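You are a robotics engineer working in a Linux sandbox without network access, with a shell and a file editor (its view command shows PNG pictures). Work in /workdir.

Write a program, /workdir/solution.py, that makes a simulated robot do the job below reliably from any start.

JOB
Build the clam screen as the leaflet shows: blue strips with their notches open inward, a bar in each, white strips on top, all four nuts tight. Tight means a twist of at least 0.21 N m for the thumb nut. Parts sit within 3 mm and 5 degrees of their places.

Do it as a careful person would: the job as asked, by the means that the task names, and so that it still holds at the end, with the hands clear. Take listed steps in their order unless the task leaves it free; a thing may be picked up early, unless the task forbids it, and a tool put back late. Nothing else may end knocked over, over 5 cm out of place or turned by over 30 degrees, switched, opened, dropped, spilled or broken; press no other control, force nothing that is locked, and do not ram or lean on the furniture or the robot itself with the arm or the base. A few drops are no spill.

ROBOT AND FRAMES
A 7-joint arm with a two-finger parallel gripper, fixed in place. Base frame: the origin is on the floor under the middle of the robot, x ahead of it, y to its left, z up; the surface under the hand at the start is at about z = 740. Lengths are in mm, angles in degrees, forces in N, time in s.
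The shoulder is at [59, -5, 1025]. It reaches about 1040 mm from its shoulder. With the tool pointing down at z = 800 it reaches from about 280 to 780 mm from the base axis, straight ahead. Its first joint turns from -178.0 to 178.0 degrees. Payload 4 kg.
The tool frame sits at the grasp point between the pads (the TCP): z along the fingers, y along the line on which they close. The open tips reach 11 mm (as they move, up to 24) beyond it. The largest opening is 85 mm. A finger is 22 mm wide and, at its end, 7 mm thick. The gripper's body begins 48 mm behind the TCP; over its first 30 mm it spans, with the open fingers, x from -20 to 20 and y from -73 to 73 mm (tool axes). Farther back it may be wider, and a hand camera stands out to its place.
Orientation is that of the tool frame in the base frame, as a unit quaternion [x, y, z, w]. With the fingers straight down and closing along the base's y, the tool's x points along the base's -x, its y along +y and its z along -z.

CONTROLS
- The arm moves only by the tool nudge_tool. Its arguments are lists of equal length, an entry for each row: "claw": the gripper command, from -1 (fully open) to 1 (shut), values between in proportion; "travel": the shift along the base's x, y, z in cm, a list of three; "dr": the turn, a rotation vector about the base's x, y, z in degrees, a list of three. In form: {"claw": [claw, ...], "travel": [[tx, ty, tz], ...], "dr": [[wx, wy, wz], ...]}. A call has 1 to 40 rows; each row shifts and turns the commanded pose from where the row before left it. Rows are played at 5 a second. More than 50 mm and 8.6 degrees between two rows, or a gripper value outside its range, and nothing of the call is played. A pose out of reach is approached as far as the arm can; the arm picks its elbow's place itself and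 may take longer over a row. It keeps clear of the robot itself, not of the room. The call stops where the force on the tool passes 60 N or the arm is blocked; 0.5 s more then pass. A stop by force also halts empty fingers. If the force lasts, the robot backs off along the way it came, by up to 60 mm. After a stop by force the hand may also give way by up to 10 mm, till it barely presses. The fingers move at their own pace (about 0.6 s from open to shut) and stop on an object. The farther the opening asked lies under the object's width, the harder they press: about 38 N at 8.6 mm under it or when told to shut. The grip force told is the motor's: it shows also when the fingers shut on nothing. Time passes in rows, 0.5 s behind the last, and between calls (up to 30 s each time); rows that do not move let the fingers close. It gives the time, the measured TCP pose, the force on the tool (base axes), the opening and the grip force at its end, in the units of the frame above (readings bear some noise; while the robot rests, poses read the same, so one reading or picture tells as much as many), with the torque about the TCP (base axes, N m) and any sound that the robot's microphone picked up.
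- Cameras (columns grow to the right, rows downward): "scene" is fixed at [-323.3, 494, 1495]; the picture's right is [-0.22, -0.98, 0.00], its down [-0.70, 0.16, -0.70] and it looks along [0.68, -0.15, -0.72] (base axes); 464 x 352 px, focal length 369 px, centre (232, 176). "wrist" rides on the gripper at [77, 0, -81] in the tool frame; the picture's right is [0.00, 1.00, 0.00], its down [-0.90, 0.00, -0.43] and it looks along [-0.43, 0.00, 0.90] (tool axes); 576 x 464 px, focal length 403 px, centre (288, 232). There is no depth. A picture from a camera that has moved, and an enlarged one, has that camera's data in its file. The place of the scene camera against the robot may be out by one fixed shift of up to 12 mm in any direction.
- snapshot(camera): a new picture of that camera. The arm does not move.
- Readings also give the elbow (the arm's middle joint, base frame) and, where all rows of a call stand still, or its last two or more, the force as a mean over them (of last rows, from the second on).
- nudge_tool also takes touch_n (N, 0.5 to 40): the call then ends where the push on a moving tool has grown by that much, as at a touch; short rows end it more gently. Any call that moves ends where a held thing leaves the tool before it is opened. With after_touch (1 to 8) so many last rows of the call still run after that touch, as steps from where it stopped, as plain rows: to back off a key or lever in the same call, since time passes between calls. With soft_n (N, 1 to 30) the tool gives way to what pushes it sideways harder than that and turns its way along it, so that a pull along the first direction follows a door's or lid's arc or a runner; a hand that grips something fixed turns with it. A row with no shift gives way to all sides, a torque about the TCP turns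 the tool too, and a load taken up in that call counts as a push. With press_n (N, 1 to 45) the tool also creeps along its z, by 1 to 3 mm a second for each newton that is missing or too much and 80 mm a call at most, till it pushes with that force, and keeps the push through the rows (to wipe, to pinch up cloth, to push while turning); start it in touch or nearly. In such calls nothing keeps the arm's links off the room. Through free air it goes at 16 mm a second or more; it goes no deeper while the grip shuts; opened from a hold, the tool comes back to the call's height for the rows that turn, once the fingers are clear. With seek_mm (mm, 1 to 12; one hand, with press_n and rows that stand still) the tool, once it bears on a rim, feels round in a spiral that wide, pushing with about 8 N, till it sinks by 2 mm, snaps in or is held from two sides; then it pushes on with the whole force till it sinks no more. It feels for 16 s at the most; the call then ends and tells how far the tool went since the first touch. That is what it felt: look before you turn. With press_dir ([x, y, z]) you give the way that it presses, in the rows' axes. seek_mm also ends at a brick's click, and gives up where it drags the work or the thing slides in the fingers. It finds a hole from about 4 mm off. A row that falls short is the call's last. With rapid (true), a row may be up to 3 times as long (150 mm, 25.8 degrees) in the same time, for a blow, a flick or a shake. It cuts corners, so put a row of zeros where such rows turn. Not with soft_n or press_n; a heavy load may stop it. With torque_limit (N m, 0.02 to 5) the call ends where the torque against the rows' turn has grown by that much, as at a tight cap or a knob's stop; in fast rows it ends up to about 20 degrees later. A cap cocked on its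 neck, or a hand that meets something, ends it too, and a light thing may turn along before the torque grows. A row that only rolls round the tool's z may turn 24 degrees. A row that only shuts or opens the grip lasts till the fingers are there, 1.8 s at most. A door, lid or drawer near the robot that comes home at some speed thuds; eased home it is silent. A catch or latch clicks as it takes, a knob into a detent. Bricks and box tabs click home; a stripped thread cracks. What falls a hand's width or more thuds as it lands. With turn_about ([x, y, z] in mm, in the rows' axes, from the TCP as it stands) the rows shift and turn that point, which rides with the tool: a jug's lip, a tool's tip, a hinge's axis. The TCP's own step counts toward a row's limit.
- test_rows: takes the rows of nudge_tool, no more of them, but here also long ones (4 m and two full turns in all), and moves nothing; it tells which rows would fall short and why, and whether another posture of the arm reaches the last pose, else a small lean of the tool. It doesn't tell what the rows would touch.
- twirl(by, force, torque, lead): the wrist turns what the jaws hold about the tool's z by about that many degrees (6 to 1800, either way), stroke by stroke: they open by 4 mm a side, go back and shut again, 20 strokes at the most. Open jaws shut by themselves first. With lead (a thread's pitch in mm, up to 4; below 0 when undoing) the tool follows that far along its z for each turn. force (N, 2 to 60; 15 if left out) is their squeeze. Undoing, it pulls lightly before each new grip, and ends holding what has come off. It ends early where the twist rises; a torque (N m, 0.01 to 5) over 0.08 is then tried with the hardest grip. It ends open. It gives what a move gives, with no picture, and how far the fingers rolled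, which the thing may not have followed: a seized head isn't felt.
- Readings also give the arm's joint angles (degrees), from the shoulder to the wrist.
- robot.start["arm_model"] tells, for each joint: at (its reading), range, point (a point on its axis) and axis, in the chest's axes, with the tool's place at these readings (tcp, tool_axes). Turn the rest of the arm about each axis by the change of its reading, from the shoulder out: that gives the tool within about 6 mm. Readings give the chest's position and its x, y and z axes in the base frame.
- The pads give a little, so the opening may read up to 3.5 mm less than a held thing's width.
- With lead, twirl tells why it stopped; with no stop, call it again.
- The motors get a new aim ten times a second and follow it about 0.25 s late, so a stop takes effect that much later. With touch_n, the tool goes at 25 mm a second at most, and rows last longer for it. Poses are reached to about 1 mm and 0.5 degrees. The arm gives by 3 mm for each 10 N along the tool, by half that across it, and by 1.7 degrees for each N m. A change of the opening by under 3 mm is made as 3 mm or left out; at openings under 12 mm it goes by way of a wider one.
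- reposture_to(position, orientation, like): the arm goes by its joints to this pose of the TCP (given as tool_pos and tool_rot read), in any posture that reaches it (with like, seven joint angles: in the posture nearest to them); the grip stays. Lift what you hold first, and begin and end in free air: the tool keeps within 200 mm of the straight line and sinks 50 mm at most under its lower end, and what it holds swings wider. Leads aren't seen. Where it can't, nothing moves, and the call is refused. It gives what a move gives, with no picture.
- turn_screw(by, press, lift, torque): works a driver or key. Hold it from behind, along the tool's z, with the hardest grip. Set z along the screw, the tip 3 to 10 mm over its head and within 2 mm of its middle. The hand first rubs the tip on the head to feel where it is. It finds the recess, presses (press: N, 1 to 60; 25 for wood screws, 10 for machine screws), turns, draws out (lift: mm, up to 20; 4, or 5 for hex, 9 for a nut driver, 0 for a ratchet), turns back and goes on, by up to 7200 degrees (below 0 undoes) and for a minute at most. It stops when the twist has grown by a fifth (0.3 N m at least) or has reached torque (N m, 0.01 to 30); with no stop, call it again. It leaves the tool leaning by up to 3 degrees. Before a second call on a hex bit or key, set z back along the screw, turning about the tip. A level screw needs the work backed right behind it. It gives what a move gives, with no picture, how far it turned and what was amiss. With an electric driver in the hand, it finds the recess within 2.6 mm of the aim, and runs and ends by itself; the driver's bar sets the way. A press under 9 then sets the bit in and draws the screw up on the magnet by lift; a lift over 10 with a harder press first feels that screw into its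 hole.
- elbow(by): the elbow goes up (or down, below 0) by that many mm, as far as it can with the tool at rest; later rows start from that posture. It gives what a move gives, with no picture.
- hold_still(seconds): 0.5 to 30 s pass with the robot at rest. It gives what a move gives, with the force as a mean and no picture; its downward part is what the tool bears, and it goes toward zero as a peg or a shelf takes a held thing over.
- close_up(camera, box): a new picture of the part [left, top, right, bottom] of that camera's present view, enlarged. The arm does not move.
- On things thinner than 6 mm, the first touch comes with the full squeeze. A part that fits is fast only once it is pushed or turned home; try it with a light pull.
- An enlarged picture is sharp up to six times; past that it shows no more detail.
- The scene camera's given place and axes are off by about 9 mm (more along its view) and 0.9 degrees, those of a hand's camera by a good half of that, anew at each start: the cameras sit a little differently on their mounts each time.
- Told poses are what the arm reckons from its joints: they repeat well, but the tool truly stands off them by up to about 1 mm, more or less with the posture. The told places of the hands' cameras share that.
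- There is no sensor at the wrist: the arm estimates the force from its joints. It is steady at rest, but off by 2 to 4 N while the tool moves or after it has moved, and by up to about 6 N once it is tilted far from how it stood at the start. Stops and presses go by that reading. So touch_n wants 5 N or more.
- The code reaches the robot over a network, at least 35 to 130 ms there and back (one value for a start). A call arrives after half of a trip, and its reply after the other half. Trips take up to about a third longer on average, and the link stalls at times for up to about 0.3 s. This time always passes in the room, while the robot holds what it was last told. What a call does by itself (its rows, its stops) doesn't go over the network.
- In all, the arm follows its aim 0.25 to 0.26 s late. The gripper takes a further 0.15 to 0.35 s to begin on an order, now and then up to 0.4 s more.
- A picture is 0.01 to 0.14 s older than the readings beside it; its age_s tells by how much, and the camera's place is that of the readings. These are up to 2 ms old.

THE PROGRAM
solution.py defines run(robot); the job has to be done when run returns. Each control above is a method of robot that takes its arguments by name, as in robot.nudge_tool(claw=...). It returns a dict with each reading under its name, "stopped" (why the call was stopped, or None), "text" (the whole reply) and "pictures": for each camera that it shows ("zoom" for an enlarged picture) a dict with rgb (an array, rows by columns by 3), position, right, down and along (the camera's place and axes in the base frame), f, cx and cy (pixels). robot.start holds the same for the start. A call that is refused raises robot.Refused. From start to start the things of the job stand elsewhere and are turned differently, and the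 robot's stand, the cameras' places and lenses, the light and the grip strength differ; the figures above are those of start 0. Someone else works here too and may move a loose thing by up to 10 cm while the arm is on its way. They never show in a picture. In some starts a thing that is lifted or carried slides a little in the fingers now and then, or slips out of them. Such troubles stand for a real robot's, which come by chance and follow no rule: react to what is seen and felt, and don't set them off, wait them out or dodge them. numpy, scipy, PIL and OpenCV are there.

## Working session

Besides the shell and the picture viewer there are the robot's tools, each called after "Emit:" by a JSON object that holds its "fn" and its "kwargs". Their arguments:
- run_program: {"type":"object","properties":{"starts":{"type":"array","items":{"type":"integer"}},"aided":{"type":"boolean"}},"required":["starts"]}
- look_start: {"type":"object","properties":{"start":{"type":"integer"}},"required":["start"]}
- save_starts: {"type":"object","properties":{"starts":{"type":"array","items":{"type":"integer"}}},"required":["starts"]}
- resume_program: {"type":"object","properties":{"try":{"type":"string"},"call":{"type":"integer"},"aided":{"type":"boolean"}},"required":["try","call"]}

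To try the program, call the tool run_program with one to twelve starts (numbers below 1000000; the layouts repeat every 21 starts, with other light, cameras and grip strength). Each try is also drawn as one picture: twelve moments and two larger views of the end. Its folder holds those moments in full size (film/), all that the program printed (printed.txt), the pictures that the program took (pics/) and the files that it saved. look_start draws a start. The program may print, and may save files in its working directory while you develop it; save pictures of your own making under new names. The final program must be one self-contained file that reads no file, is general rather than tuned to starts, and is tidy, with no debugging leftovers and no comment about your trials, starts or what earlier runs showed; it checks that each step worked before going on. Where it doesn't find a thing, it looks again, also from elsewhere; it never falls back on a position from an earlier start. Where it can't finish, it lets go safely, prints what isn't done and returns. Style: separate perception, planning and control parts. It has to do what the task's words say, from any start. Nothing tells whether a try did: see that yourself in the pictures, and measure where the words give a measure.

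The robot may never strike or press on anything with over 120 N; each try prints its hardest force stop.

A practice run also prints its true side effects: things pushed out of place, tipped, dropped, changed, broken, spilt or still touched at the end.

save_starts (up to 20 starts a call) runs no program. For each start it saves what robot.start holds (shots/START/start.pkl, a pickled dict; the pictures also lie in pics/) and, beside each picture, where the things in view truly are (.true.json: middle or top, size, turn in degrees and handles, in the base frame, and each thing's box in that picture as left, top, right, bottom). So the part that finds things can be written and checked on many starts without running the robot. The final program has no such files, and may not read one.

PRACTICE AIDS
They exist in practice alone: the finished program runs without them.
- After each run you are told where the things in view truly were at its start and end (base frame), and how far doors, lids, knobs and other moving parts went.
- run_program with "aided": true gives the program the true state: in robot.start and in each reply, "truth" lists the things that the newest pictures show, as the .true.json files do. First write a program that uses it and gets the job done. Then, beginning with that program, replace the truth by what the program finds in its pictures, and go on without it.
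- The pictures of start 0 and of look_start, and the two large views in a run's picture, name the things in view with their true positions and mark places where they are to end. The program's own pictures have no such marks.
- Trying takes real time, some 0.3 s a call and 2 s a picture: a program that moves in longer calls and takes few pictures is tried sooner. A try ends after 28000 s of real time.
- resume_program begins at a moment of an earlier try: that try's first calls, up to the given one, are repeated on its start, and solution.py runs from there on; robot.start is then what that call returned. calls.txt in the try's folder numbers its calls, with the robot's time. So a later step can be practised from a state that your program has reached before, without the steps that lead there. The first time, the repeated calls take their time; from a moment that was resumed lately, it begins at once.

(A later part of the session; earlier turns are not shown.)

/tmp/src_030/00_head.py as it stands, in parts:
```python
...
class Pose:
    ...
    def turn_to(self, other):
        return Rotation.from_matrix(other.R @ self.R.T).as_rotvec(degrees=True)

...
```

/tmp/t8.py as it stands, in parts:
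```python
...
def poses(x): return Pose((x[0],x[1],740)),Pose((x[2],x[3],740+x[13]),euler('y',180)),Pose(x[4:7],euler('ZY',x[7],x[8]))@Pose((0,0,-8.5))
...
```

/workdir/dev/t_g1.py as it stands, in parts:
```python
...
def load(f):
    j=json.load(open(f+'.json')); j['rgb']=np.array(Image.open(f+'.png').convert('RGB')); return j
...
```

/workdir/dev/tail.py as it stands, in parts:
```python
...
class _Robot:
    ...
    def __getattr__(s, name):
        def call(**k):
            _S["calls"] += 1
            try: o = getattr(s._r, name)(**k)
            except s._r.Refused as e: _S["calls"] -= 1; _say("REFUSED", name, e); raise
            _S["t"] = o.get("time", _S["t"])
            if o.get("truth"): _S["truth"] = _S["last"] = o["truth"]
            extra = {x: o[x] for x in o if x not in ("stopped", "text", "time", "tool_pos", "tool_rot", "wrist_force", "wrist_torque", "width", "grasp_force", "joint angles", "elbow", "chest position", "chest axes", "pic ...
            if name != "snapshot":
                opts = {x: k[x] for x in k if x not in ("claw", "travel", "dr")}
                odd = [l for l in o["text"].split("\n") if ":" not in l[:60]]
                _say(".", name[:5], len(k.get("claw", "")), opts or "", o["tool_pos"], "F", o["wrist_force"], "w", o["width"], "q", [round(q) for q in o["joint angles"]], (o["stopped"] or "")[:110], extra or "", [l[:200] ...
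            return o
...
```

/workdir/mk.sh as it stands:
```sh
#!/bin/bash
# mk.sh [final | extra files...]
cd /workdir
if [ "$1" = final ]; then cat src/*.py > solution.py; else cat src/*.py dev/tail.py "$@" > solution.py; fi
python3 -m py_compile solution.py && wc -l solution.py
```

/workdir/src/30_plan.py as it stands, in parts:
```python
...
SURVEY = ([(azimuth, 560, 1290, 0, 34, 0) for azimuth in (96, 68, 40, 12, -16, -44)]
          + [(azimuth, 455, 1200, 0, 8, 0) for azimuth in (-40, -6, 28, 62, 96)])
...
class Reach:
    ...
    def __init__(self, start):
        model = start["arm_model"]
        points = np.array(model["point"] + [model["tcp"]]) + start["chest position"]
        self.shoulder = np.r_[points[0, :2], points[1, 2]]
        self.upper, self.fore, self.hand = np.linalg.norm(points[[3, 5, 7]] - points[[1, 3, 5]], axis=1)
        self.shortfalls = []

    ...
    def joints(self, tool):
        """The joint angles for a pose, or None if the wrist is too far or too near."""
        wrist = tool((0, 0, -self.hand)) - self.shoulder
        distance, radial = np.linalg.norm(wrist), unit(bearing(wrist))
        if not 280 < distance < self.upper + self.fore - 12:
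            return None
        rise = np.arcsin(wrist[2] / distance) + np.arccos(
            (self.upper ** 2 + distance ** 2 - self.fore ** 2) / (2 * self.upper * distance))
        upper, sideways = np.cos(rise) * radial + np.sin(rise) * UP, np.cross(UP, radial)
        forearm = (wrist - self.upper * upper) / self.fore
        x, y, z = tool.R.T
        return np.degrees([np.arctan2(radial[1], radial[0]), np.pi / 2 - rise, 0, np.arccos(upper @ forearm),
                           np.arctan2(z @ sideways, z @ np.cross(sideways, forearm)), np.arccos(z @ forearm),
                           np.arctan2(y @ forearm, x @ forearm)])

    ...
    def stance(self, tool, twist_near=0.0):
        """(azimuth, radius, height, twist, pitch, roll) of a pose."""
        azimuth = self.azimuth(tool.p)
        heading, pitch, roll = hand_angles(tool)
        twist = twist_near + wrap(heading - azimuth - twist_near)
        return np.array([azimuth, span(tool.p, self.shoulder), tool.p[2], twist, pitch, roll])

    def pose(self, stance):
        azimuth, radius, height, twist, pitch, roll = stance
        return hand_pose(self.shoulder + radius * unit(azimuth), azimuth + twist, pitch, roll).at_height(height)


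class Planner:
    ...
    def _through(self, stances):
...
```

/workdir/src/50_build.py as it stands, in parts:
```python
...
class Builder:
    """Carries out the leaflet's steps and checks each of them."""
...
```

Emit:
{"fn": "run_program", "kwargs": {"starts": [130,131,134,135], "aided": true}}

```text
start 130: the program ran to its end; ended at 994 s after 488 calls; force stops 0; side effects: none; picture: runs/032_start130/film.png
truly, at the start (base frame, mm): screen frame middle [452.0, 437.0, 769.0], turned -45.0 degrees; steel bar middle [199.0, 780.0, 750.0], turned -62.0 degrees; steel bar middle [210.0, 752.0, 750.0], turned -62.0 degrees; steel bar middle [226.0, 727.0, 750.0], turned -62.0 degrees; steel bar middle [243.0, 702.0, 750.0], turned -62.0 degrees; steel bar middle [258.0, 676.0, 750.0], turned -62.0 degrees; steel bar middle [270.0, 648.0, 750.0], turned -62.0 degrees; steel bar middle [281.0, 620.0, 750.0], turned -62.0 degrees; steel bar middle [297.0, 595.0, 750.0], turned -62.0 degrees; notched strip middle [639.0, 258.0, 748.0], turned 49.0 degrees; clamp strip middle [701.0, 172.0, 745.0], turned 46.0 degrees; notched strip middle [662.0, 194.0, 748.0], turned 44.0 degrees; clamp strip middle [763.0, 101.0, 745.0], turned 52.0 degrees; thumb nut middle [290.0, 353.0, 748.0], turned -142.0 degrees; thumb nut middle [205.0, 468.0, 748.0], turned 107.0 degrees; thumb nut middle [435.0, 202.0, 748.0], turned 89.0 degrees
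truly, at the end (base frame, mm): screen frame middle [416.0, 482.0, 769.0], turned -35.0 degrees; steel bar middle [328.0, 546.0, 770.0], turned 144.0 degrees; steel bar middle [354.0, 528.0, 770.0], turned -36.0 degrees; steel bar middle [378.0, 509.0, 770.0], turned 144.0 degrees; steel bar middle [404.0, 492.0, 770.0], turned -36.0 degrees; steel bar middle [429.0, 474.0, 770.0], turned -36.0 degrees; steel bar middle [454.0, 455.0, 770.0], turned -36.0 degrees; steel bar middle [504.0, 419.0, 770.0], turned -36.0 degrees; steel bar middle [479.0, 437.0, 770.0], turned -36.0 degrees; notched strip middle [466.0, 552.0, 768.0], turned -35.0 degrees; clamp strip middle [465.0, 552.0, 780.0], turned -35.0 degrees; notched strip middle [366.0, 413.0, 768.0], turned 145.0 degrees; clamp strip middle [366.0, 413.0, 780.0], turned 145.0 degrees; thumb nut middle [348.0, 634.0, 800.0], turned -148.0 degrees; thumb nut middle [582.0, 469.0, 800.0], turned 130.0 degrees; thumb nut middle [484.0, 331.0, 800.0], turned 92.0 degrees
troubles: 5

start 131: the program ran to its end; ended at 1016 s after 522 calls; force stops 0; side effects: none; picture: runs/032_start131/film.png
truly, at the start (base frame, mm): screen frame middle [421.0, 483.0, 769.0], turned -35.0 degrees; steel bar middle [37.0, 735.0, 750.0], turned -16.0 degrees; steel bar middle [65.0, 724.0, 750.0], turned -16.0 degrees; steel bar middle [94.0, 717.0, 750.0], turned -16.0 degrees; steel bar middle [124.0, 712.0, 750.0], turned -16.0 degrees; steel bar middle [153.0, 704.0, 750.0], turned -16.0 degrees; steel bar middle [181.0, 693.0, 750.0], turned -16.0 degrees; steel bar middle [209.0, 682.0, 750.0], turned -16.0 degrees; steel bar middle [238.0, 676.0, 750.0], turned -16.0 degrees; notched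 strip middle [527.0, 264.0, 748.0], turned 46.0 degrees; clamp strip middle [594.0, 177.0, 745.0], turned 44.0 degrees; notched strip middle [541.0, 204.0, 748.0], turned 43.0 degrees; clamp strip middle [660.0, 57.0, 745.0], turned -116.0 degrees; thumb nut middle [351.0, 260.0, 748.0], turned 152.0 degrees; thumb nut middle [251.0, 303.0, 748.0], turned 0.0 degrees; thumb nut middle [340.0, 334.0, 748.0], turned -124.0 degrees
truly, at the end (base frame, mm): screen frame middle [480.0, 422.0, 769.0], turned -40.0 degrees; steel bar middle [420.0, 471.0, 770.0], turned -40.0 degrees; steel bar middle [396.0, 491.0, 770.0], turned -40.0 degrees; steel bar middle [444.0, 451.0, 770.0], turned -40.0 degrees; steel bar middle [469.0, 432.0, 770.0], turned -40.0 degrees; steel bar middle [492.0, 413.0, 770.0], turned -40.0 degrees; steel bar middle [516.0, 393.0, 770.0], turned -40.0 degrees; steel bar middle [563.0, 353.0, 770.0], turned -40.0 degrees; steel bar middle [539.0, 372.0, 770.0], turned -40.0 degrees; notched strip middle [535.0, 488.0, 768.0], turned -40.0 degrees; clamp strip middle [425.0, 356.0, 780.0], turned -40.0 degrees; notched strip middle [425.0, 356.0, 768.0], turned 140.0 degrees; clamp strip middle [535.0, 487.0, 780.0], turned -40.0 degrees; thumb nut middle [644.0, 395.0, 800.0], turned 23.0 degrees; thumb nut middle [535.0, 265.0, 800.0], turned -46.0 degrees; thumb nut middle [316.0, 448.0, 800.0], turned -134.0 degrees
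troubles: 6

start 134: the program ran to its end; ended at 59 s after 69 calls; force stops 0; side effects: none; picture: runs/032_start134/film.png
truly, at the start (base frame, mm): screen frame middle [402.0, 526.0, 769.0], turned -54.0 degrees; steel bar middle [-30.0, 767.0, 750.0], turned -60.0 degrees; steel bar middle [-18.0, 740.0, 750.0], turned -60.0 degrees; steel bar middle [-2.0, 714.0, 750.0], turned -60.0 degrees; steel bar middle [16.0, 690.0, 750.0], turned -60.0 degrees; steel bar middle [31.0, 664.0, 750.0], turned -60.0 degrees; steel bar middle [44.0, 637.0, 750.0], turned -60.0 degrees; steel bar middle [56.0, 609.0, 750.0], turned -60.0 degrees; steel bar middle [72.0, 584.0, 750.0], turned -60.0 degrees; notched strip middle [483.0, 296.0, 748.0], turned 47.0 degrees; clamp strip middle [575.0, 195.0, 745.0], turned -120.0 degrees; notched strip middle [510.0, 254.0, 748.0], turned 44.0 degrees; clamp strip middle [761.0, 213.0, 745.0], turned 37.0 degrees; thumb nut middle [366.0, 305.0, 748.0], turned 74.0 degrees; thumb nut middle [285.0, 401.0, 748.0], turned 76.0 degrees; thumb nut middle [210.0, 414.0, 748.0], turned -39.0 degrees
truly, at the end (base frame, mm): screen frame middle [402.0, 526.0, 769.0], turned -54.0 degrees; steel bar middle [-30.0, 767.0, 750.0], turned -60.0 degrees; steel bar middle [-18.0, 740.0, 750.0], turned -60.0 degrees; steel bar middle [-2.0, 714.0, 750.0], turned -60.0 degrees; steel bar middle [16.0, 690.0, 750.0], turned -60.0 degrees; steel bar middle [31.0, 664.0, 750.0], turned -60.0 degrees; steel bar middle [44.0, 637.0, 750.0], turned -60.0 degrees; steel bar middle [56.0, 609.0, 750.0], turned -60.0 degrees; steel bar middle [72.0, 584.0, 750.0], turned -60.0 degrees; notched strip middle [483.0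, 296.0, 748.0], turned 47.0 degrees; clamp strip middle [575.0, 195.0, 745.0], turned -120.0 degrees; notched strip middle [510.0, 254.0, 748.0], turned 44.0 degrees; clamp strip middle [761.0, 213.0, 745.0], turned 37.0 degrees; thumb nut middle [366.0, 305.0, 748.0], turned 74.0 degrees; thumb nut middle [285.0, 401.0, 748.0], turned 76.0 degrees; thumb nut middle [210.0, 414.0, 748.0], turned -39.0 degrees
Not finished: can't find the frame and the leaflet. Still to fit: blue, blue, bar, bar, bar, bar, bar, bar, bar, bar, white, white, nut, nut, nut, nut.
Could not withdraw the hand: the arm fell short of its goal.
troubles: 4

start 135: the program ran to its end; ended at 868 s after 453 calls; force stops 0; side effects: none; picture: runs/032_start135/film.png
truly, at the start (base frame, mm): screen frame middle [439.0, 386.0, 769.0], turned -130.0 degrees; steel bar middle [113.0, 683.0, 750.0], turned -34.0 degrees; steel bar middle [136.0, 664.0, 750.0], turned -34.0 degrees; steel bar middle [161.0, 648.0, 750.0], turned -34.0 degrees; steel bar middle [188.0, 634.0, 750.0], turned -34.0 degrees; steel bar middle [213.0, 617.0, 750.0], turned -34.0 degrees; steel bar middle [236.0, 598.0, 750.0], turned -34.0 degrees; steel bar middle [259.0, 579.0, 750.0], turned -34.0 degrees; steel bar middle [285.0, 563.0, 750.0], turned -34.0 degrees; notched strip middle [602.0, 284.0, 748.0], turned 54.0 degrees; clamp strip middle [660.0, 116.0, 745.0], turned 48.0 degrees; notched strip middle [632.0, 171.0, 748.0], turned 45.0 degrees; clamp strip middle [765.0, 38.0, 745.0], turned -145.0 degrees; thumb nut middle [147.0, 485.0, 748.0], turned -91.0 degrees; thumb nut middle [496.0, 108.0, 748.0], turned -113.0 degrees; thumb nut middle [184.0, 413.0, 748.0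], turned -154.0 degrees
truly, at the end (base frame, mm): screen frame middle [376.0, 443.0, 769.0], turned -103.0 degrees; steel bar middle [400.0, 549.0, 770.0], turned -103.0 degrees; steel bar middle [392.0, 519.0, 770.0], turned -103.0 degrees; steel bar middle [385.0, 489.0, 770.0], turned -103.0 degrees; steel bar middle [372.0, 429.0, 770.0], turned -103.0 degrees; steel bar middle [379.0, 459.0, 770.0], turned -103.0 degrees; steel bar middle [365.0, 398.0, 770.0], turned -103.0 degrees; steel bar middle [351.0, 338.0, 770.0], turned -103.0 degrees; steel bar middle [358.0, 368.0, 770.0], turned -103.0 degrees; notched strip middle [459.0, 425.0, 768.0], turned -103.0 degrees; clamp strip middle [293.0, 463.0, 780.0], turned 77.0 degrees; notched strip middle [292.0, 462.0, 768.0], turned 77.0 degrees; clamp strip middle [459.0, 424.0, 780.0], turned 77.0 degrees; thumb nut middle [261.0, 323.0, 800.0], turned -133.0 degrees; thumb nut middle [426.0, 285.0, 800.0], turned -65.0 degrees; thumb nut middle [325.0, 602.0, 800.0], turned -136.0 degrees
troubles: 5
```

```bash
cd /workdir && head -30 runs/032_start134/log.txt | cut -c1-330; tail -8 runs/032_start134/log.txt | cut -c1-300; head -5 runs/032_start134/calls.txt | cut -c1-400
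```

```text
    0.0 c0    > get_bearings 
    0.0 c0     > survey 0 
    1.9 c1      . nudge 15  [26.0, 405.1, 1116.2] F [-0.5, 0.0, 0.4] w 85.1 q [108, 11, 22, 82, -10, 87, 80]  {'out of reach, approached as far as the arm can': "row 3 (row 3: the arm would meet the robot's body; short by 19.0 mm and 6.0 degrees)"} 
    2.8 c3      . nudge 16  [26.6, 406.0, 1117.1] F [-0.8, -0.2, 0.4] w 85.1 q [108, 11, 22, 81, -10, 87, 80]  {'out of reach, approached as far as the arm can': "row 1 (row 1: the arm would meet the robot's body; short by 20.0 mm and 7.0 degrees)"} 
    3.7 c5      . nudge 20  [27.8, 406.4, 1118.0] F [-0.6, -0.2, -0.3] w 85.1 q [108, 12, 22, 81, -10, 87, 80]  {'out of reach, approached as far as the arm can': "row 1 (row 1: the arm would meet the robot's body; short by 23.0 mm and 7.0 degrees)"} 
    4.6 c7      . nudge 23  [27.7, 406.4, 1117.9] F [-0.6, -0.3, -0.3] w 85.1 q [108, 12, 22, 81, -10, 87, 80]  {'out of reach, approached as far as the arm can': "row 1 (row 1: the arm would meet the robot's body; short by 30.0 mm and 7.0 degrees)"} 
    5.5 c9      . nudge 29  [29.2, 406.9, 1118.0] F [-1.0, -0.9, -0.5] w 85.1 q [107, 12, 22, 81, -10, 87, 80]  {'out of reach, approached as far as the arm can': "row 1 (row 1: the arm would meet the robot's body; short by 29.0 mm and 7.0 degrees)"} 
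    6.4 c11     . nudge 35  [29.1, 406.9, 1118.1] F [-0.9, -0.8, -0.5] w 85.1 q [107, 12, 22, 81, -10, 87, 80]  {'out of reach, approached as far as the arm can': "row 1 (row 1: the arm would meet the robot's body; short by 31.0 mm and 6.0 degrees)"} 
    7.3 c13     . nudge 30  [29.1, 406.9, 1118.1] F [-1.0, -0.8, -0.6] w 85.1 q [107, 12, 22, 81, -10, 87, 80]  {'out of reach, approached as far as the arm can': "row 1 (row 1: the arm would meet the robot's body; short by 34.0 mm and 7.0 degrees)"} 
    8.2 c15     . nudge 25  [29.1, 406.9, 1118.1] F [-0.9, -0.9, -0.6] w 85.1 q [107, 12, 22, 81, -10, 87, 80]  {'out of reach, approached as far as the arm can': "row 1 (row 1: the arm would meet the robot's body; short by 31.0 mm and 7.0 degrees)"} 
    9.1 c17     . nudge 21  [29.1, 406.9, 1118.1] F [-1.0, -0.8, -0.5] w 85.1 q [107, 12, 22, 81, -10, 87, 80]  {'out of reach, approached as far as the arm can': "row 1 (row 1: the arm would meet the robot's body; short by 25.0 mm and 7.0 degrees)"} 
   10.0 c19     . nudge 16  [29.1, 406.9, 1118.1] F [-1.0, -0.9, -0.4] w 85.1 q [107, 12, 22, 81, -10, 87, 80]  {'out of reach, approached as far as the arm can': "row 1 (row 1: the arm would meet the robot's body; short by 18.0 mm and 7.0 degrees)"} 
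   10.9 c21     . nudge 12  [29.1, 406.9, 1118.1] F [-0.9, -0.8, -0.5] w 85.1 q [107, 12, 22, 81, -10, 87, 80]  {'out of reach, approached as far as the arm can': "row 1 (row 1: the arm would meet the robot's body; short by 10.0 mm and 7.0 degrees)"} 
   10.9 c22    > survey 14 
   16.1 c23     . nudge 14  [29.1, 406.9, 1118.1] F [-0.9, -0.8, -0.6] w 85.1 q [107, 12, 22, 81, -10, 87, 80]  {'out of reach, approached as far as the arm can': "row 1 (row 1: the arm would meet the robot's body; short by 20.0 mm and 7.0 degrees)"} 
   17.0 c25     . nudge 18  [29.1, 406.9, 1118.1] F [-0.9, -0.8, -0.6] w 85.1 q [107, 12, 22, 81, -10, 87, 80]  {'out of reach, approached as far as the arm can': "row 1 (row 1: the arm would meet the robot's body; short by 23.0 mm and 7.0 degrees)"} 
   17.9 c27     . nudge 21  [29.1, 406.9, 1118.1] F [-0.9, -0.8, -0.6] w 85.1 q [107, 12, 22, 81, -10, 87, 80]  {'out of reach, approached as far as the arm can': "row 1 (row 1: the arm would meet the robot's body; short by 28.0 mm and 7.0 degrees)"} 
   18.9 c29     . nudge 25  [29.1, 406.9, 1118.1] F [-0.9, -0.8, -0.6] w 85.1 q [107, 12, 22, 81, -10, 87, 80]  {'out of reach, approached as far as the arm can': "row 1 (row 1: the arm would meet the robot's body; short by 32.0 mm and 7.0 degrees)"} 
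   19.8 c31     . nudge 31  [29.1, 406.9, 1118.1] F [-0.9, -0.8, -0.7] w 85.1 q [107, 12, 22, 81, -10, 87, 80]  {'out of reach, approached as far as the arm can': "row 1 (row 1: the arm would meet the robot's body; short by 32.0 mm and 7.0 degrees)"} 
   20.7 c33     . nudge 37  [29.1, 406.9, 1118.1] F [-0.9, -0.7, -0.6] w 85.1 q [107, 12, 22, 81, -10, 87, 80]  {'out of reach, approached as far as the arm can': "row 1 (row 1: the arm would meet the robot's body; short by 32.0 mm and 6.0 degrees)"} 
   21.6 c35     . nudge 32  [29.1, 406.9, 1118.1] F [-0.9, -0.8, -0.6] w 85.1 q [107, 12, 22, 81, -10, 87, 80]  {'out of reach, approached as far as the arm can': "row 1 (row 1: the arm would meet the robot's body; short by 35.0 mm and 7.0 degrees)"} 
   22.5 c37     . nudge 27  [29.1, 406.9, 1118.1] F [-1.0, -0.7, -0.6] w 85.1 q [107, 12, 22, 81, -10, 87, 80]  {'out of reach, approached as far as the arm can': "row 1 (row 1: the arm would meet the robot's body; short by 33.0 mm and 7.0 degrees)"} 
   23.4 c39     . nudge 23  [29.1, 406.9, 1118.1] F [-0.9, -0.7, -0.7] w 85.1 q [107, 12, 22, 81, -10, 87, 80]  {'out of reach, approached as far as the arm can': "row 1 (row 1: the arm would meet the robot's body; short by 28.0 mm and 7.0 degrees)"} 
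   24.3 c41     . nudge 18  [29.1, 406.9, 1118.1] F [-0.9, -0.7, -0.6] w 85.1 q [107, 12, 22, 81, -10, 87, 80]  {'out of reach, approached as far as the arm can': "row 1 (row 1: the arm would meet the robot's body; short by 21.0 mm and 7.0 degrees)"} 
   25.2 c43     . nudge 14  [29.1, 406.9, 1118.1] F [-0.9, -0.8, -0.7] w 85.1 q [107, 12, 22, 81, -10, 87, 80]  {'out of reach, approached as far as the arm can': "row 1 (row 1: the arm would meet the robot's body; short by 10.0 mm and 7.0 degrees)"} 
   25.2 c44    > survey 7 
   33.9 c45     . nudge 13  [29.1, 406.9, 1118.1] F [-1.0, -0.6, -0.6] w 85.1 q [107, 12, 22, 81, -10, 87, 80]  {'out of reach, approached as far as the arm can': "row 1 (row 1: the arm would meet the robot's body; short by 21.0 mm and 7.0 degrees)"} 
   34.8 c47     . nudge 17  [29.1, 406.9, 1118.1] F [-0.9, -0.7, -0.6] w 85.1 q [107, 12, 22, 81, -10, 87, 80]  {'out of reach, approached as far as the arm can': "row 1 (row 1: the arm would meet the robot's body; short by 22.0 mm and 7.0 degrees)"} 
   35.7 c49     . nudge 21  [29.1, 406.9, 1118.1] F [-0.9, -0.7, -0.6] w 85.1 q [107, 12, 22, 81, -10, 87, 80]  {'out of reach, approached as far as the arm can': "row 1 (row 1: the arm would meet the robot's body; short by 26.0 mm and 7.0 degrees)"} 
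   36.6 c51     . nudge 24  [29.1, 406.9, 1118.1] F [-0.9, -0.6, -0.6] w 85.1 q [107, 12, 22, 81, -10, 87, 80]  {'out of reach, approached as far as the arm can': "row 1 (row 1: the arm would meet the robot's body; short by 31.0 mm and 7.0 degrees)"} 
   58.4 c68    . nudge 12  [29.1, 406.9, 1118.1] F [-1.0, -0.8, -0.7] w 85.1 q [107, 12, 22, 81, -10, 87, 80]  {'out of reach, approached as far as the arm can': "row 1 (row 1: the arm would meet the robot's body; short by 8.0 mm and 7.0 degrees)"} 
   58.4 c68   !! TROUBLE withdraw pic33 the arm fell short of its goal
   58.4 c68   > recover the arm fell short of its goal 
   58.4 c68   > withdraw 
   59.2 c69    . nudge 12  [29.1, 406.9, 1118.1] F [-1.0, -0.8, -0.7] w 85.1 q [107, 12, 22, 81, -10, 87, 80]  {'out of reach, approached as far as the arm can': "row 1 (row 1: the arm would meet the robot's body; short by 8.0 mm and 7.0 degrees)"} 
   59.2 c69   !! TROUBLE withdraw pic33 the arm fell short of its goal
   59.2 c69   > recover the arm fell short of its goal 
   59.2 c69   cpu 26.549997429
1 1.9 s nudge_tool
2 1.9 s snapshot
3 2.8 s nudge_tool
4 2.9 s snapshot
5 3.7 s nudge_tool
```

View /workdir/runs/032_start134/film.png

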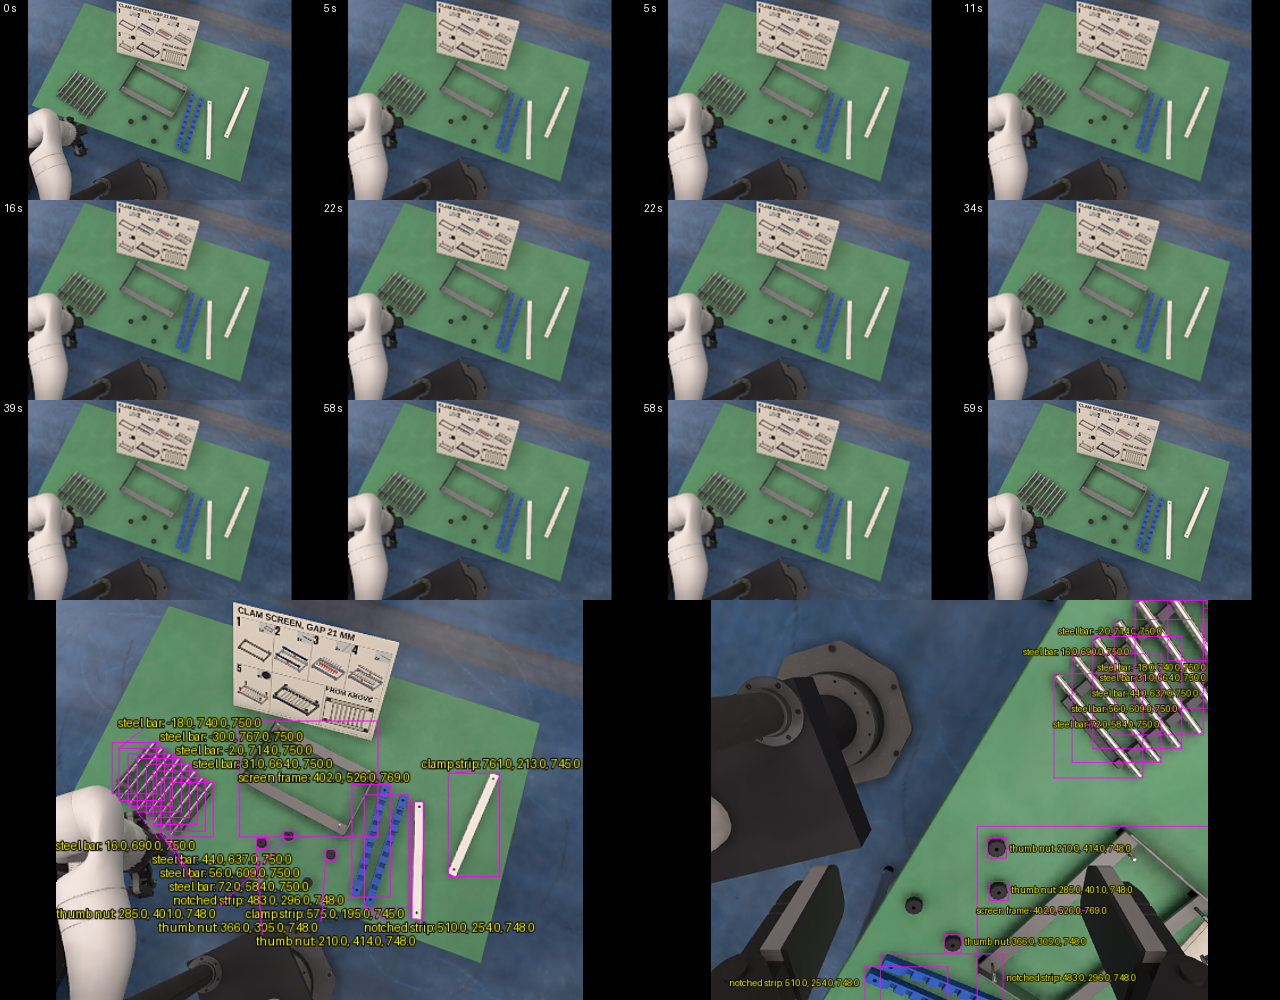

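```bash
cd /workdir && cat > /tmp/x11.py <<'EOF'

def run(robot):
    b = Builder(robot); arm = b.arm
    print(robot.start["tool_pos"], robot.start["joint angles"], robot.start["elbow"], robot.start["chest position"], b.reach.shoulder, b.reach.stance(arm.pose, arm.joints[6]))
    print(robot.start["pictures"]["scene"]["position"])
    def test(name, poses):
        path = [arm.aim] + poses[:40]
        r = robot.test_rows(claw=[-1] * (len(path) - 1), travel=[((q.p - p.p) / 10).tolist() for p, q in zip(path, path[1:])], dr=[p.turn_to(q).tolist() for p, q in zip(path, path[1:])])
        print(name, r["text"][:330].replace("\n", " | "))
    goal = b.reach.pose(SURVEY[0])
    route = b.planner.route(arm.aim, arm.joints[6], goal, 85, None)
    print([np.round(b.reach.stance(p)).tolist() for p in route[:4]])
    test("route", route)
    s = b.reach.stance(arm.pose, arm.joints[6])
    for k, d in ((0, -30), (0, 10), (1, 120), (2, 120), (2, -120), (3, -60), (3, 40), (4, 25), (4, -20)):
        t = s.copy(); t[k] += d
        test(f"{k} {d}", b.planner._through([s, t])[1:])
    for st in (SURVEY[0], SURVEY[1], SURVEY[2], SURVEY[7]):
        test(str(st), b.planner.route(arm.aim, arm.joints[6], b.reach.pose(st), 85, None))
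EOF
./mk.sh /tmp/x11.py; grep -h -m1 "nudge" runs/0[23]*/log.txt | awk '{print}' | grep -c "would meet"; grep -l "would meet" runs/0[123]*/log.txt; grep -h "would meet" runs/0[123]*/log.txt | grep -v "29.1, 406.9" | cut -c1-260 | sed 's/  */ /g' | head -20
```

```text
2200 solution.py
1
runs/032_start134/log.txt
 1.9 c1 . nudge 15 [26.0, 405.1, 1116.2] F [-0.5, 0.0, 0.4] w 85.1 q [108, 11, 22, 82, -10, 87, 80] {'out of reach, approached as far as the arm can': "row 3 (row 3: the arm would meet the robot's body; short by 19.0 mm and 6.0 degrees)"} 
 2.8 c3 . nudge 16 [26.6, 406.0, 1117.1] F [-0.8, -0.2, 0.4] w 85.1 q [108, 11, 22, 81, -10, 87, 80] {'out of reach, approached as far as the arm can': "row 1 (row 1: the arm would meet the robot's body; short by 20.0 mm and 7.0 degrees)"} 
 3.7 c5 . nudge 20 [27.8, 406.4, 1118.0] F [-0.6, -0.2, -0.3] w 85.1 q [108, 12, 22, 81, -10, 87, 80] {'out of reach, approached as far as the arm can': "row 1 (row 1: the arm would meet the robot's body; short by 23.0 mm and 7.0 degrees)"} 
 4.6 c7 . nudge 23 [27.7, 406.4, 1117.9] F [-0.6, -0.3, -0.3] w 85.1 q [108, 12, 22, 81, -10, 87, 80] {'out of reach, approached as far as the arm can': "row 1 (row 1: the arm would meet the robot's body; short by 30.0 mm and 7.0 degrees)"} 
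 5.5 c9 . nudge 29 [29.2, 406.9, 1118.0] F [-1.0, -0.9, -0.5] w 85.1 q [107, 12, 22, 81, -10, 87, 80] {'out of reach, approached as far as the arm can': "row 1 (row 1: the arm would meet the robot's body; short by 29.0 mm and 7.0 degrees)"} 
```

Emit:
{"fn": "run_program", "kwargs": {"starts": [134], "aided": true}}

```text
start 134: the program ran to its end; ended at 1 s after 14 calls; force stops 0; side effects: none; picture: runs/033_start134/film.png
truly, at the start (base frame, mm): screen frame middle [402.0, 526.0, 769.0], turned -54.0 degrees; steel bar middle [-30.0, 767.0, 750.0], turned -60.0 degrees; steel bar middle [-18.0, 740.0, 750.0], turned -60.0 degrees; steel bar middle [-2.0, 714.0, 750.0], turned -60.0 degrees; steel bar middle [16.0, 690.0, 750.0], turned -60.0 degrees; steel bar middle [31.0, 664.0, 750.0], turned -60.0 degrees; steel bar middle [44.0, 637.0, 750.0], turned -60.0 degrees; steel bar middle [56.0, 609.0, 750.0], turned -60.0 degrees; steel bar middle [72.0, 584.0, 750.0], turned -60.0 degrees; notched strip middle [483.0, 296.0, 748.0], turned 47.0 degrees; clamp strip middle [575.0, 195.0, 745.0], turned -120.0 degrees; notched strip middle [510.0, 254.0, 748.0], turned 44.0 degrees; clamp strip middle [761.0, 213.0, 745.0], turned 37.0 degrees; thumb nut middle [366.0, 305.0, 748.0], turned 74.0 degrees; thumb nut middle [285.0, 401.0, 748.0], turned 76.0 degrees; thumb nut middle [210.0, 414.0, 748.0], turned -39.0 degrees
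truly, at the end (base frame, mm): screen frame middle [402.0, 526.0, 769.0], turned -54.0 degrees; steel bar middle [-30.0, 767.0, 750.0], turned -60.0 degrees; steel bar middle [-18.0, 740.0, 750.0], turned -60.0 degrees; steel bar middle [-2.0, 714.0, 750.0], turned -60.0 degrees; steel bar middle [16.0, 690.0, 750.0], turned -60.0 degrees; steel bar middle [31.0, 664.0, 750.0], turned -60.0 degrees; steel bar middle [44.0, 637.0, 750.0], turned -60.0 degrees; steel bar middle [56.0, 609.0, 750.0], turned -60.0 degrees; steel bar middle [72.0, 584.0, 750.0], turned -60.0 degrees; notched strip middle [483.0, 296.0, 748.0], turned 47.0 degrees; clamp strip middle [575.0, 195.0, 745.0], turned -120.0 degrees; notched strip middle [510.0, 254.0, 748.0], turned 44.0 degrees; clamp strip middle [761.0, 213.0, 745.0], turned 37.0 degrees; thumb nut middle [366.0, 305.0, 748.0], turned 74.0 degrees; thumb nut middle [285.0, 401.0, 748.0], turned 76.0 degrees; thumb nut middle [210.0, 414.0, 748.0], turned -39.0 degrees
[29.3, 375.3, 1082.2] [94.2, 9.0, -0.3, 90.0, 0.1, 81.0, 85.4] [61.0, 65.9, 1439.9] [-0.0, 0.1, 1024.7] [  60.     0.1 1024.7] [  94.68  376.45 1082.2    85.32   -0.     -0.11]
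[ 274.9  193.8 1931.2]
[[95.0, 391.0, 1098.0, 79.0, 3.0, -0.0], [95.0, 405.0, 1114.0, 72.0, 5.0, -0.0], [95.0, 419.0, 1130.0, 66.0, 8.0, -0.0], [95.0, 433.0, 1146.0, 59.0, 10.0, -0.0]]
route would fall short: row 3, 4, 5, 6, 7, 8, 9, 10, 11, 12, 13 (row 3: the arm would meet the robot's body; short by 19.0 mm and 6.0 degrees; another posture of the arm reaches the last pose)
0 -30 every row is in reach
0 10 would fall short: row 1, 2 (row 1: the arm would meet the robot's body; short by 4.0 mm and 1.0 degrees; another posture of the arm reaches the last pose)
1 120 every row is in reach
2 120 would fall short: row 2, 3 (row 2: the arm would meet the robot's body; short by 40.0 mm and 0.0 degrees; another posture of the arm reaches the last pose)
2 -120 every row is in reach
3 -60 every row is in reach
3 40 every row is in reach
4 25 every row is in reach
4 -20 would fall short: row 2, 3 (row 2: the arm would meet the robot's body; short by 0.0 mm and 7.0 degrees; another posture of the arm reaches the last pose)
(96, 560, 1290, 0, 34, 0) would fall short: row 3, 4, 5, 6, 7, 8, 9, 10, 11, 12, 13 (row 3: the arm would meet the robot's body; short by 19.0 mm and 6.0 degrees; another posture of the arm reaches the last pose)
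(68, 560, 1290, 0, 34, 0) would fall short: row 4, 5, 6, 7, 8, 9, 10, 11, 12, 13, 14, 15, 16 (row 4: the arm would meet the robot's body; short by 19.0 mm and 6.0 degrees; another posture of the arm reaches the last pose)
(40, 560, 1290, 0, 34, 0) every row is in reach
(-6, 455, 1200, 0, 8, 0) every row is in reach
```

```bash
cd /workdir && python3 - <<'EOF'
import re,glob,collections
mx=[]
for f in sorted(glob.glob('runs/0[23]*/log.txt')):
    qs=[(eval(m.group(1)),l[:60]) for l in open(f) if (m:=re.search(r' q (\[[^]]*\])',l))]
    if qs:
        q=max(qs,key=lambda x:x[0][0]); mx.append((q[0],f.split('/')[1],min(x[0][0] for x in qs)))
for m in sorted(mx,reverse=True)[:14]: print(m)
print(min(m[2] for m in mx))
c=collections.Counter()
for f in sorted(glob.glob('runs/0[23]*/log.txt')):
    if 'start134' in f: continue
    for l in open(f):
        m=re.search(r'out of reach.*?\(row \d+: ([^;]*)',l)
        if m: c[(f.split('/')[1],m.group(1)[:70])]+=1
for k,v in c.items(): print(k,v)
import pickle
for f in sorted(glob.glob('shots/*/start.pkl'),key=lambda f:int(f.split('/')[1]))[:45]:
    s=pickle.load(open(f,'rb')); print(f.split('/')[1],int(f.split('/')[1])%21,s['tool_pos'],[round(x) for x in s['joint angles']],[round(x) for x in s['pictures']['scene']['position']])
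EOF
```

```text
([110, 52, -20, 59, 60, 85, -113], '027_start59', -49)
([110, 47, -32, 85, 56, 92, -147], '024_start22', -42)
([109, 54, 60, 62, -31, 78, -58], '030_start325', -43)
([108, 11, 22, 82, -10, 87, 80], '032_start134', 107)
([107, 40, 4, 87, 28, 74, -135], '028_start59', -43)
([106, 57, 53, 42, -28, 88, -71], '029_start210', -42)
([105, 54, 38, 45, -18, 80, -54], '032_start131', -43)
([103, 62, 45, 32, 7, 98, -93], '029_start257', -44)
([103, 18, 46, 84, 0, 76, -64], '028_start48', -41)
([102, 42, 34, 98, -29, 49, -162], '030_start371', -42)
([101, 42, 37, 92, -16, 56, -93], '030_start481', -43)
([100, 42, 27, 68, -3, 71, -77], '029_start234', -42)
([98, 54, 34, 46, -12, 81, -72], '020_start48', -43)
([98, 41, 61, 122, -51, 48, -175], '030_start348', -42)
-60
('026_start48', 'joint 6 at its end (1 is at the shoulder)') 1
('026_start48', 'joint 4, 6 at its end (1 is at the shoulder)') 21
('026_start59', 'joint 6 at its end (1 is at the shoulder)') 10
('027_start48', 'joint 4 at its end (1 is at the shoulder)') 11
0 0 [446.1, 141.2, 1030.8] [-15, 22, -50, 90, 17, 76, 143] [-323, 494, 1495]
1 1 [75.9, 368.3, 1096.1] [86, 8, -2, 89, 0, 83, 92] [417, 41, 1864]
2 2 [96.4, 415.2, 1095.1] [82, 14, -4, 81, 1, 85, 94] [566, -432, 1571]
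3 3 [418.7, 81.4, 1069.3] [-42, 25, -80, 92, 25, 84, 140] [33, 267, 1824]
4 4 [261.9, 378.0, 1089.7] [64, 16, 3, 80, -1, 84, 119] [372, 170, 1855]
5 5 [87.7, 420.5, 1063.6] [85, 16, -2, 85, 1, 80, 94] [131, 286, 1885]
6 6 [114.3, 445.3, 1017.6] [83, 20, 0, 87, 0, 73, 97] [420, 132, 1855]
7 7 [391.7, 292.2, 1075.6] [39, 18, -3, 79, 1, 83, 138] [164, 384, 1867]
8 8 [356.6, 290.1, 1014.0] [41, 16, -4, 93, 1, 70, 135] [742, -329, 1473]
9 9 [491.6, 7.7, 1071.2] [-36, 27, -60, 80, 23, 86, 158] [112, 254, 1832]
10 10 [178.9, 424.0, 1016.0] [73, 20, -2, 88, 1, 72, 105] [767, -387, 1504]
11 11 [199.2, 414.7, 1032.6] [70, 19, -2, 86, 0, 75, 108] [-19, 299, 2151]
12 12 [396.7, 142.1, 1074.9] [-22, 14, -57, 92, 12, 81, 144] [161, -62, 2194]
13 13 [436.0, 147.2, 1090.9] [-22, 24, -65, 82, 21, 87, 138] [162, -49, 1911]
14 14 [134.1, 433.2, 1046.1] [80, 18, -1, 84, 0, 77, 100] [71, 287, 1912]
15 15 [130.2, 440.6, 1076.3] [84, 18, 5, 78, -2, 83, 101] [294, 148, 1861]
16 16 [352.8, 374.4, 1035.5] [57, 23, 8, 79, -3, 78, 131] [46, 207, 2202]
17 17 [435.3, 148.8, 1058.4] [-21, 24, -62, 88, 21, 81, 138] [-596, 563, 1641]
18 18 [318.0, 332.1, 1036.9] [50, 16, -2, 89, 1, 75, 128] [158, -5, 1893]
19 19 [-1.3, 459.8, 998.5] [95, 23, -3, 86, 1, 71, 81] [118, 305, 1905]
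21 0 [221.7, 356.4, 1040.5] [65, 12, 0, 94, 0, 74, 115] [120, 266, 1848]
22 1 [427.3, -29.1, 1098.3] [57, 31, 101, 90, -30, 95, -137] [-263, 522, 1560]
27 6 [537.6, 78.0, 1011.5] [-22, 36, -55, 79, 29, 80, 147] [443, 188, 1872]
42 0 [325.0, 325.1, 1047.7] [49, 16, -2, 88, 1, 77, 129] [247, -36, 2191]
48 6 [390.5, 332.3, 1004.1] [40, 24, -8, 84, 3, 72, 132] [407, 237, 1878]
1006 19 [225.0, 415.4, 994.4] [67, 22, -1, 90, 1, 69, 111] [456, -25, 1874]
2027 11 [475.1, 26.6, 1045.1] [-37, 26, -61, 87, 23, 80, 154] [37, 396, 1802]
```

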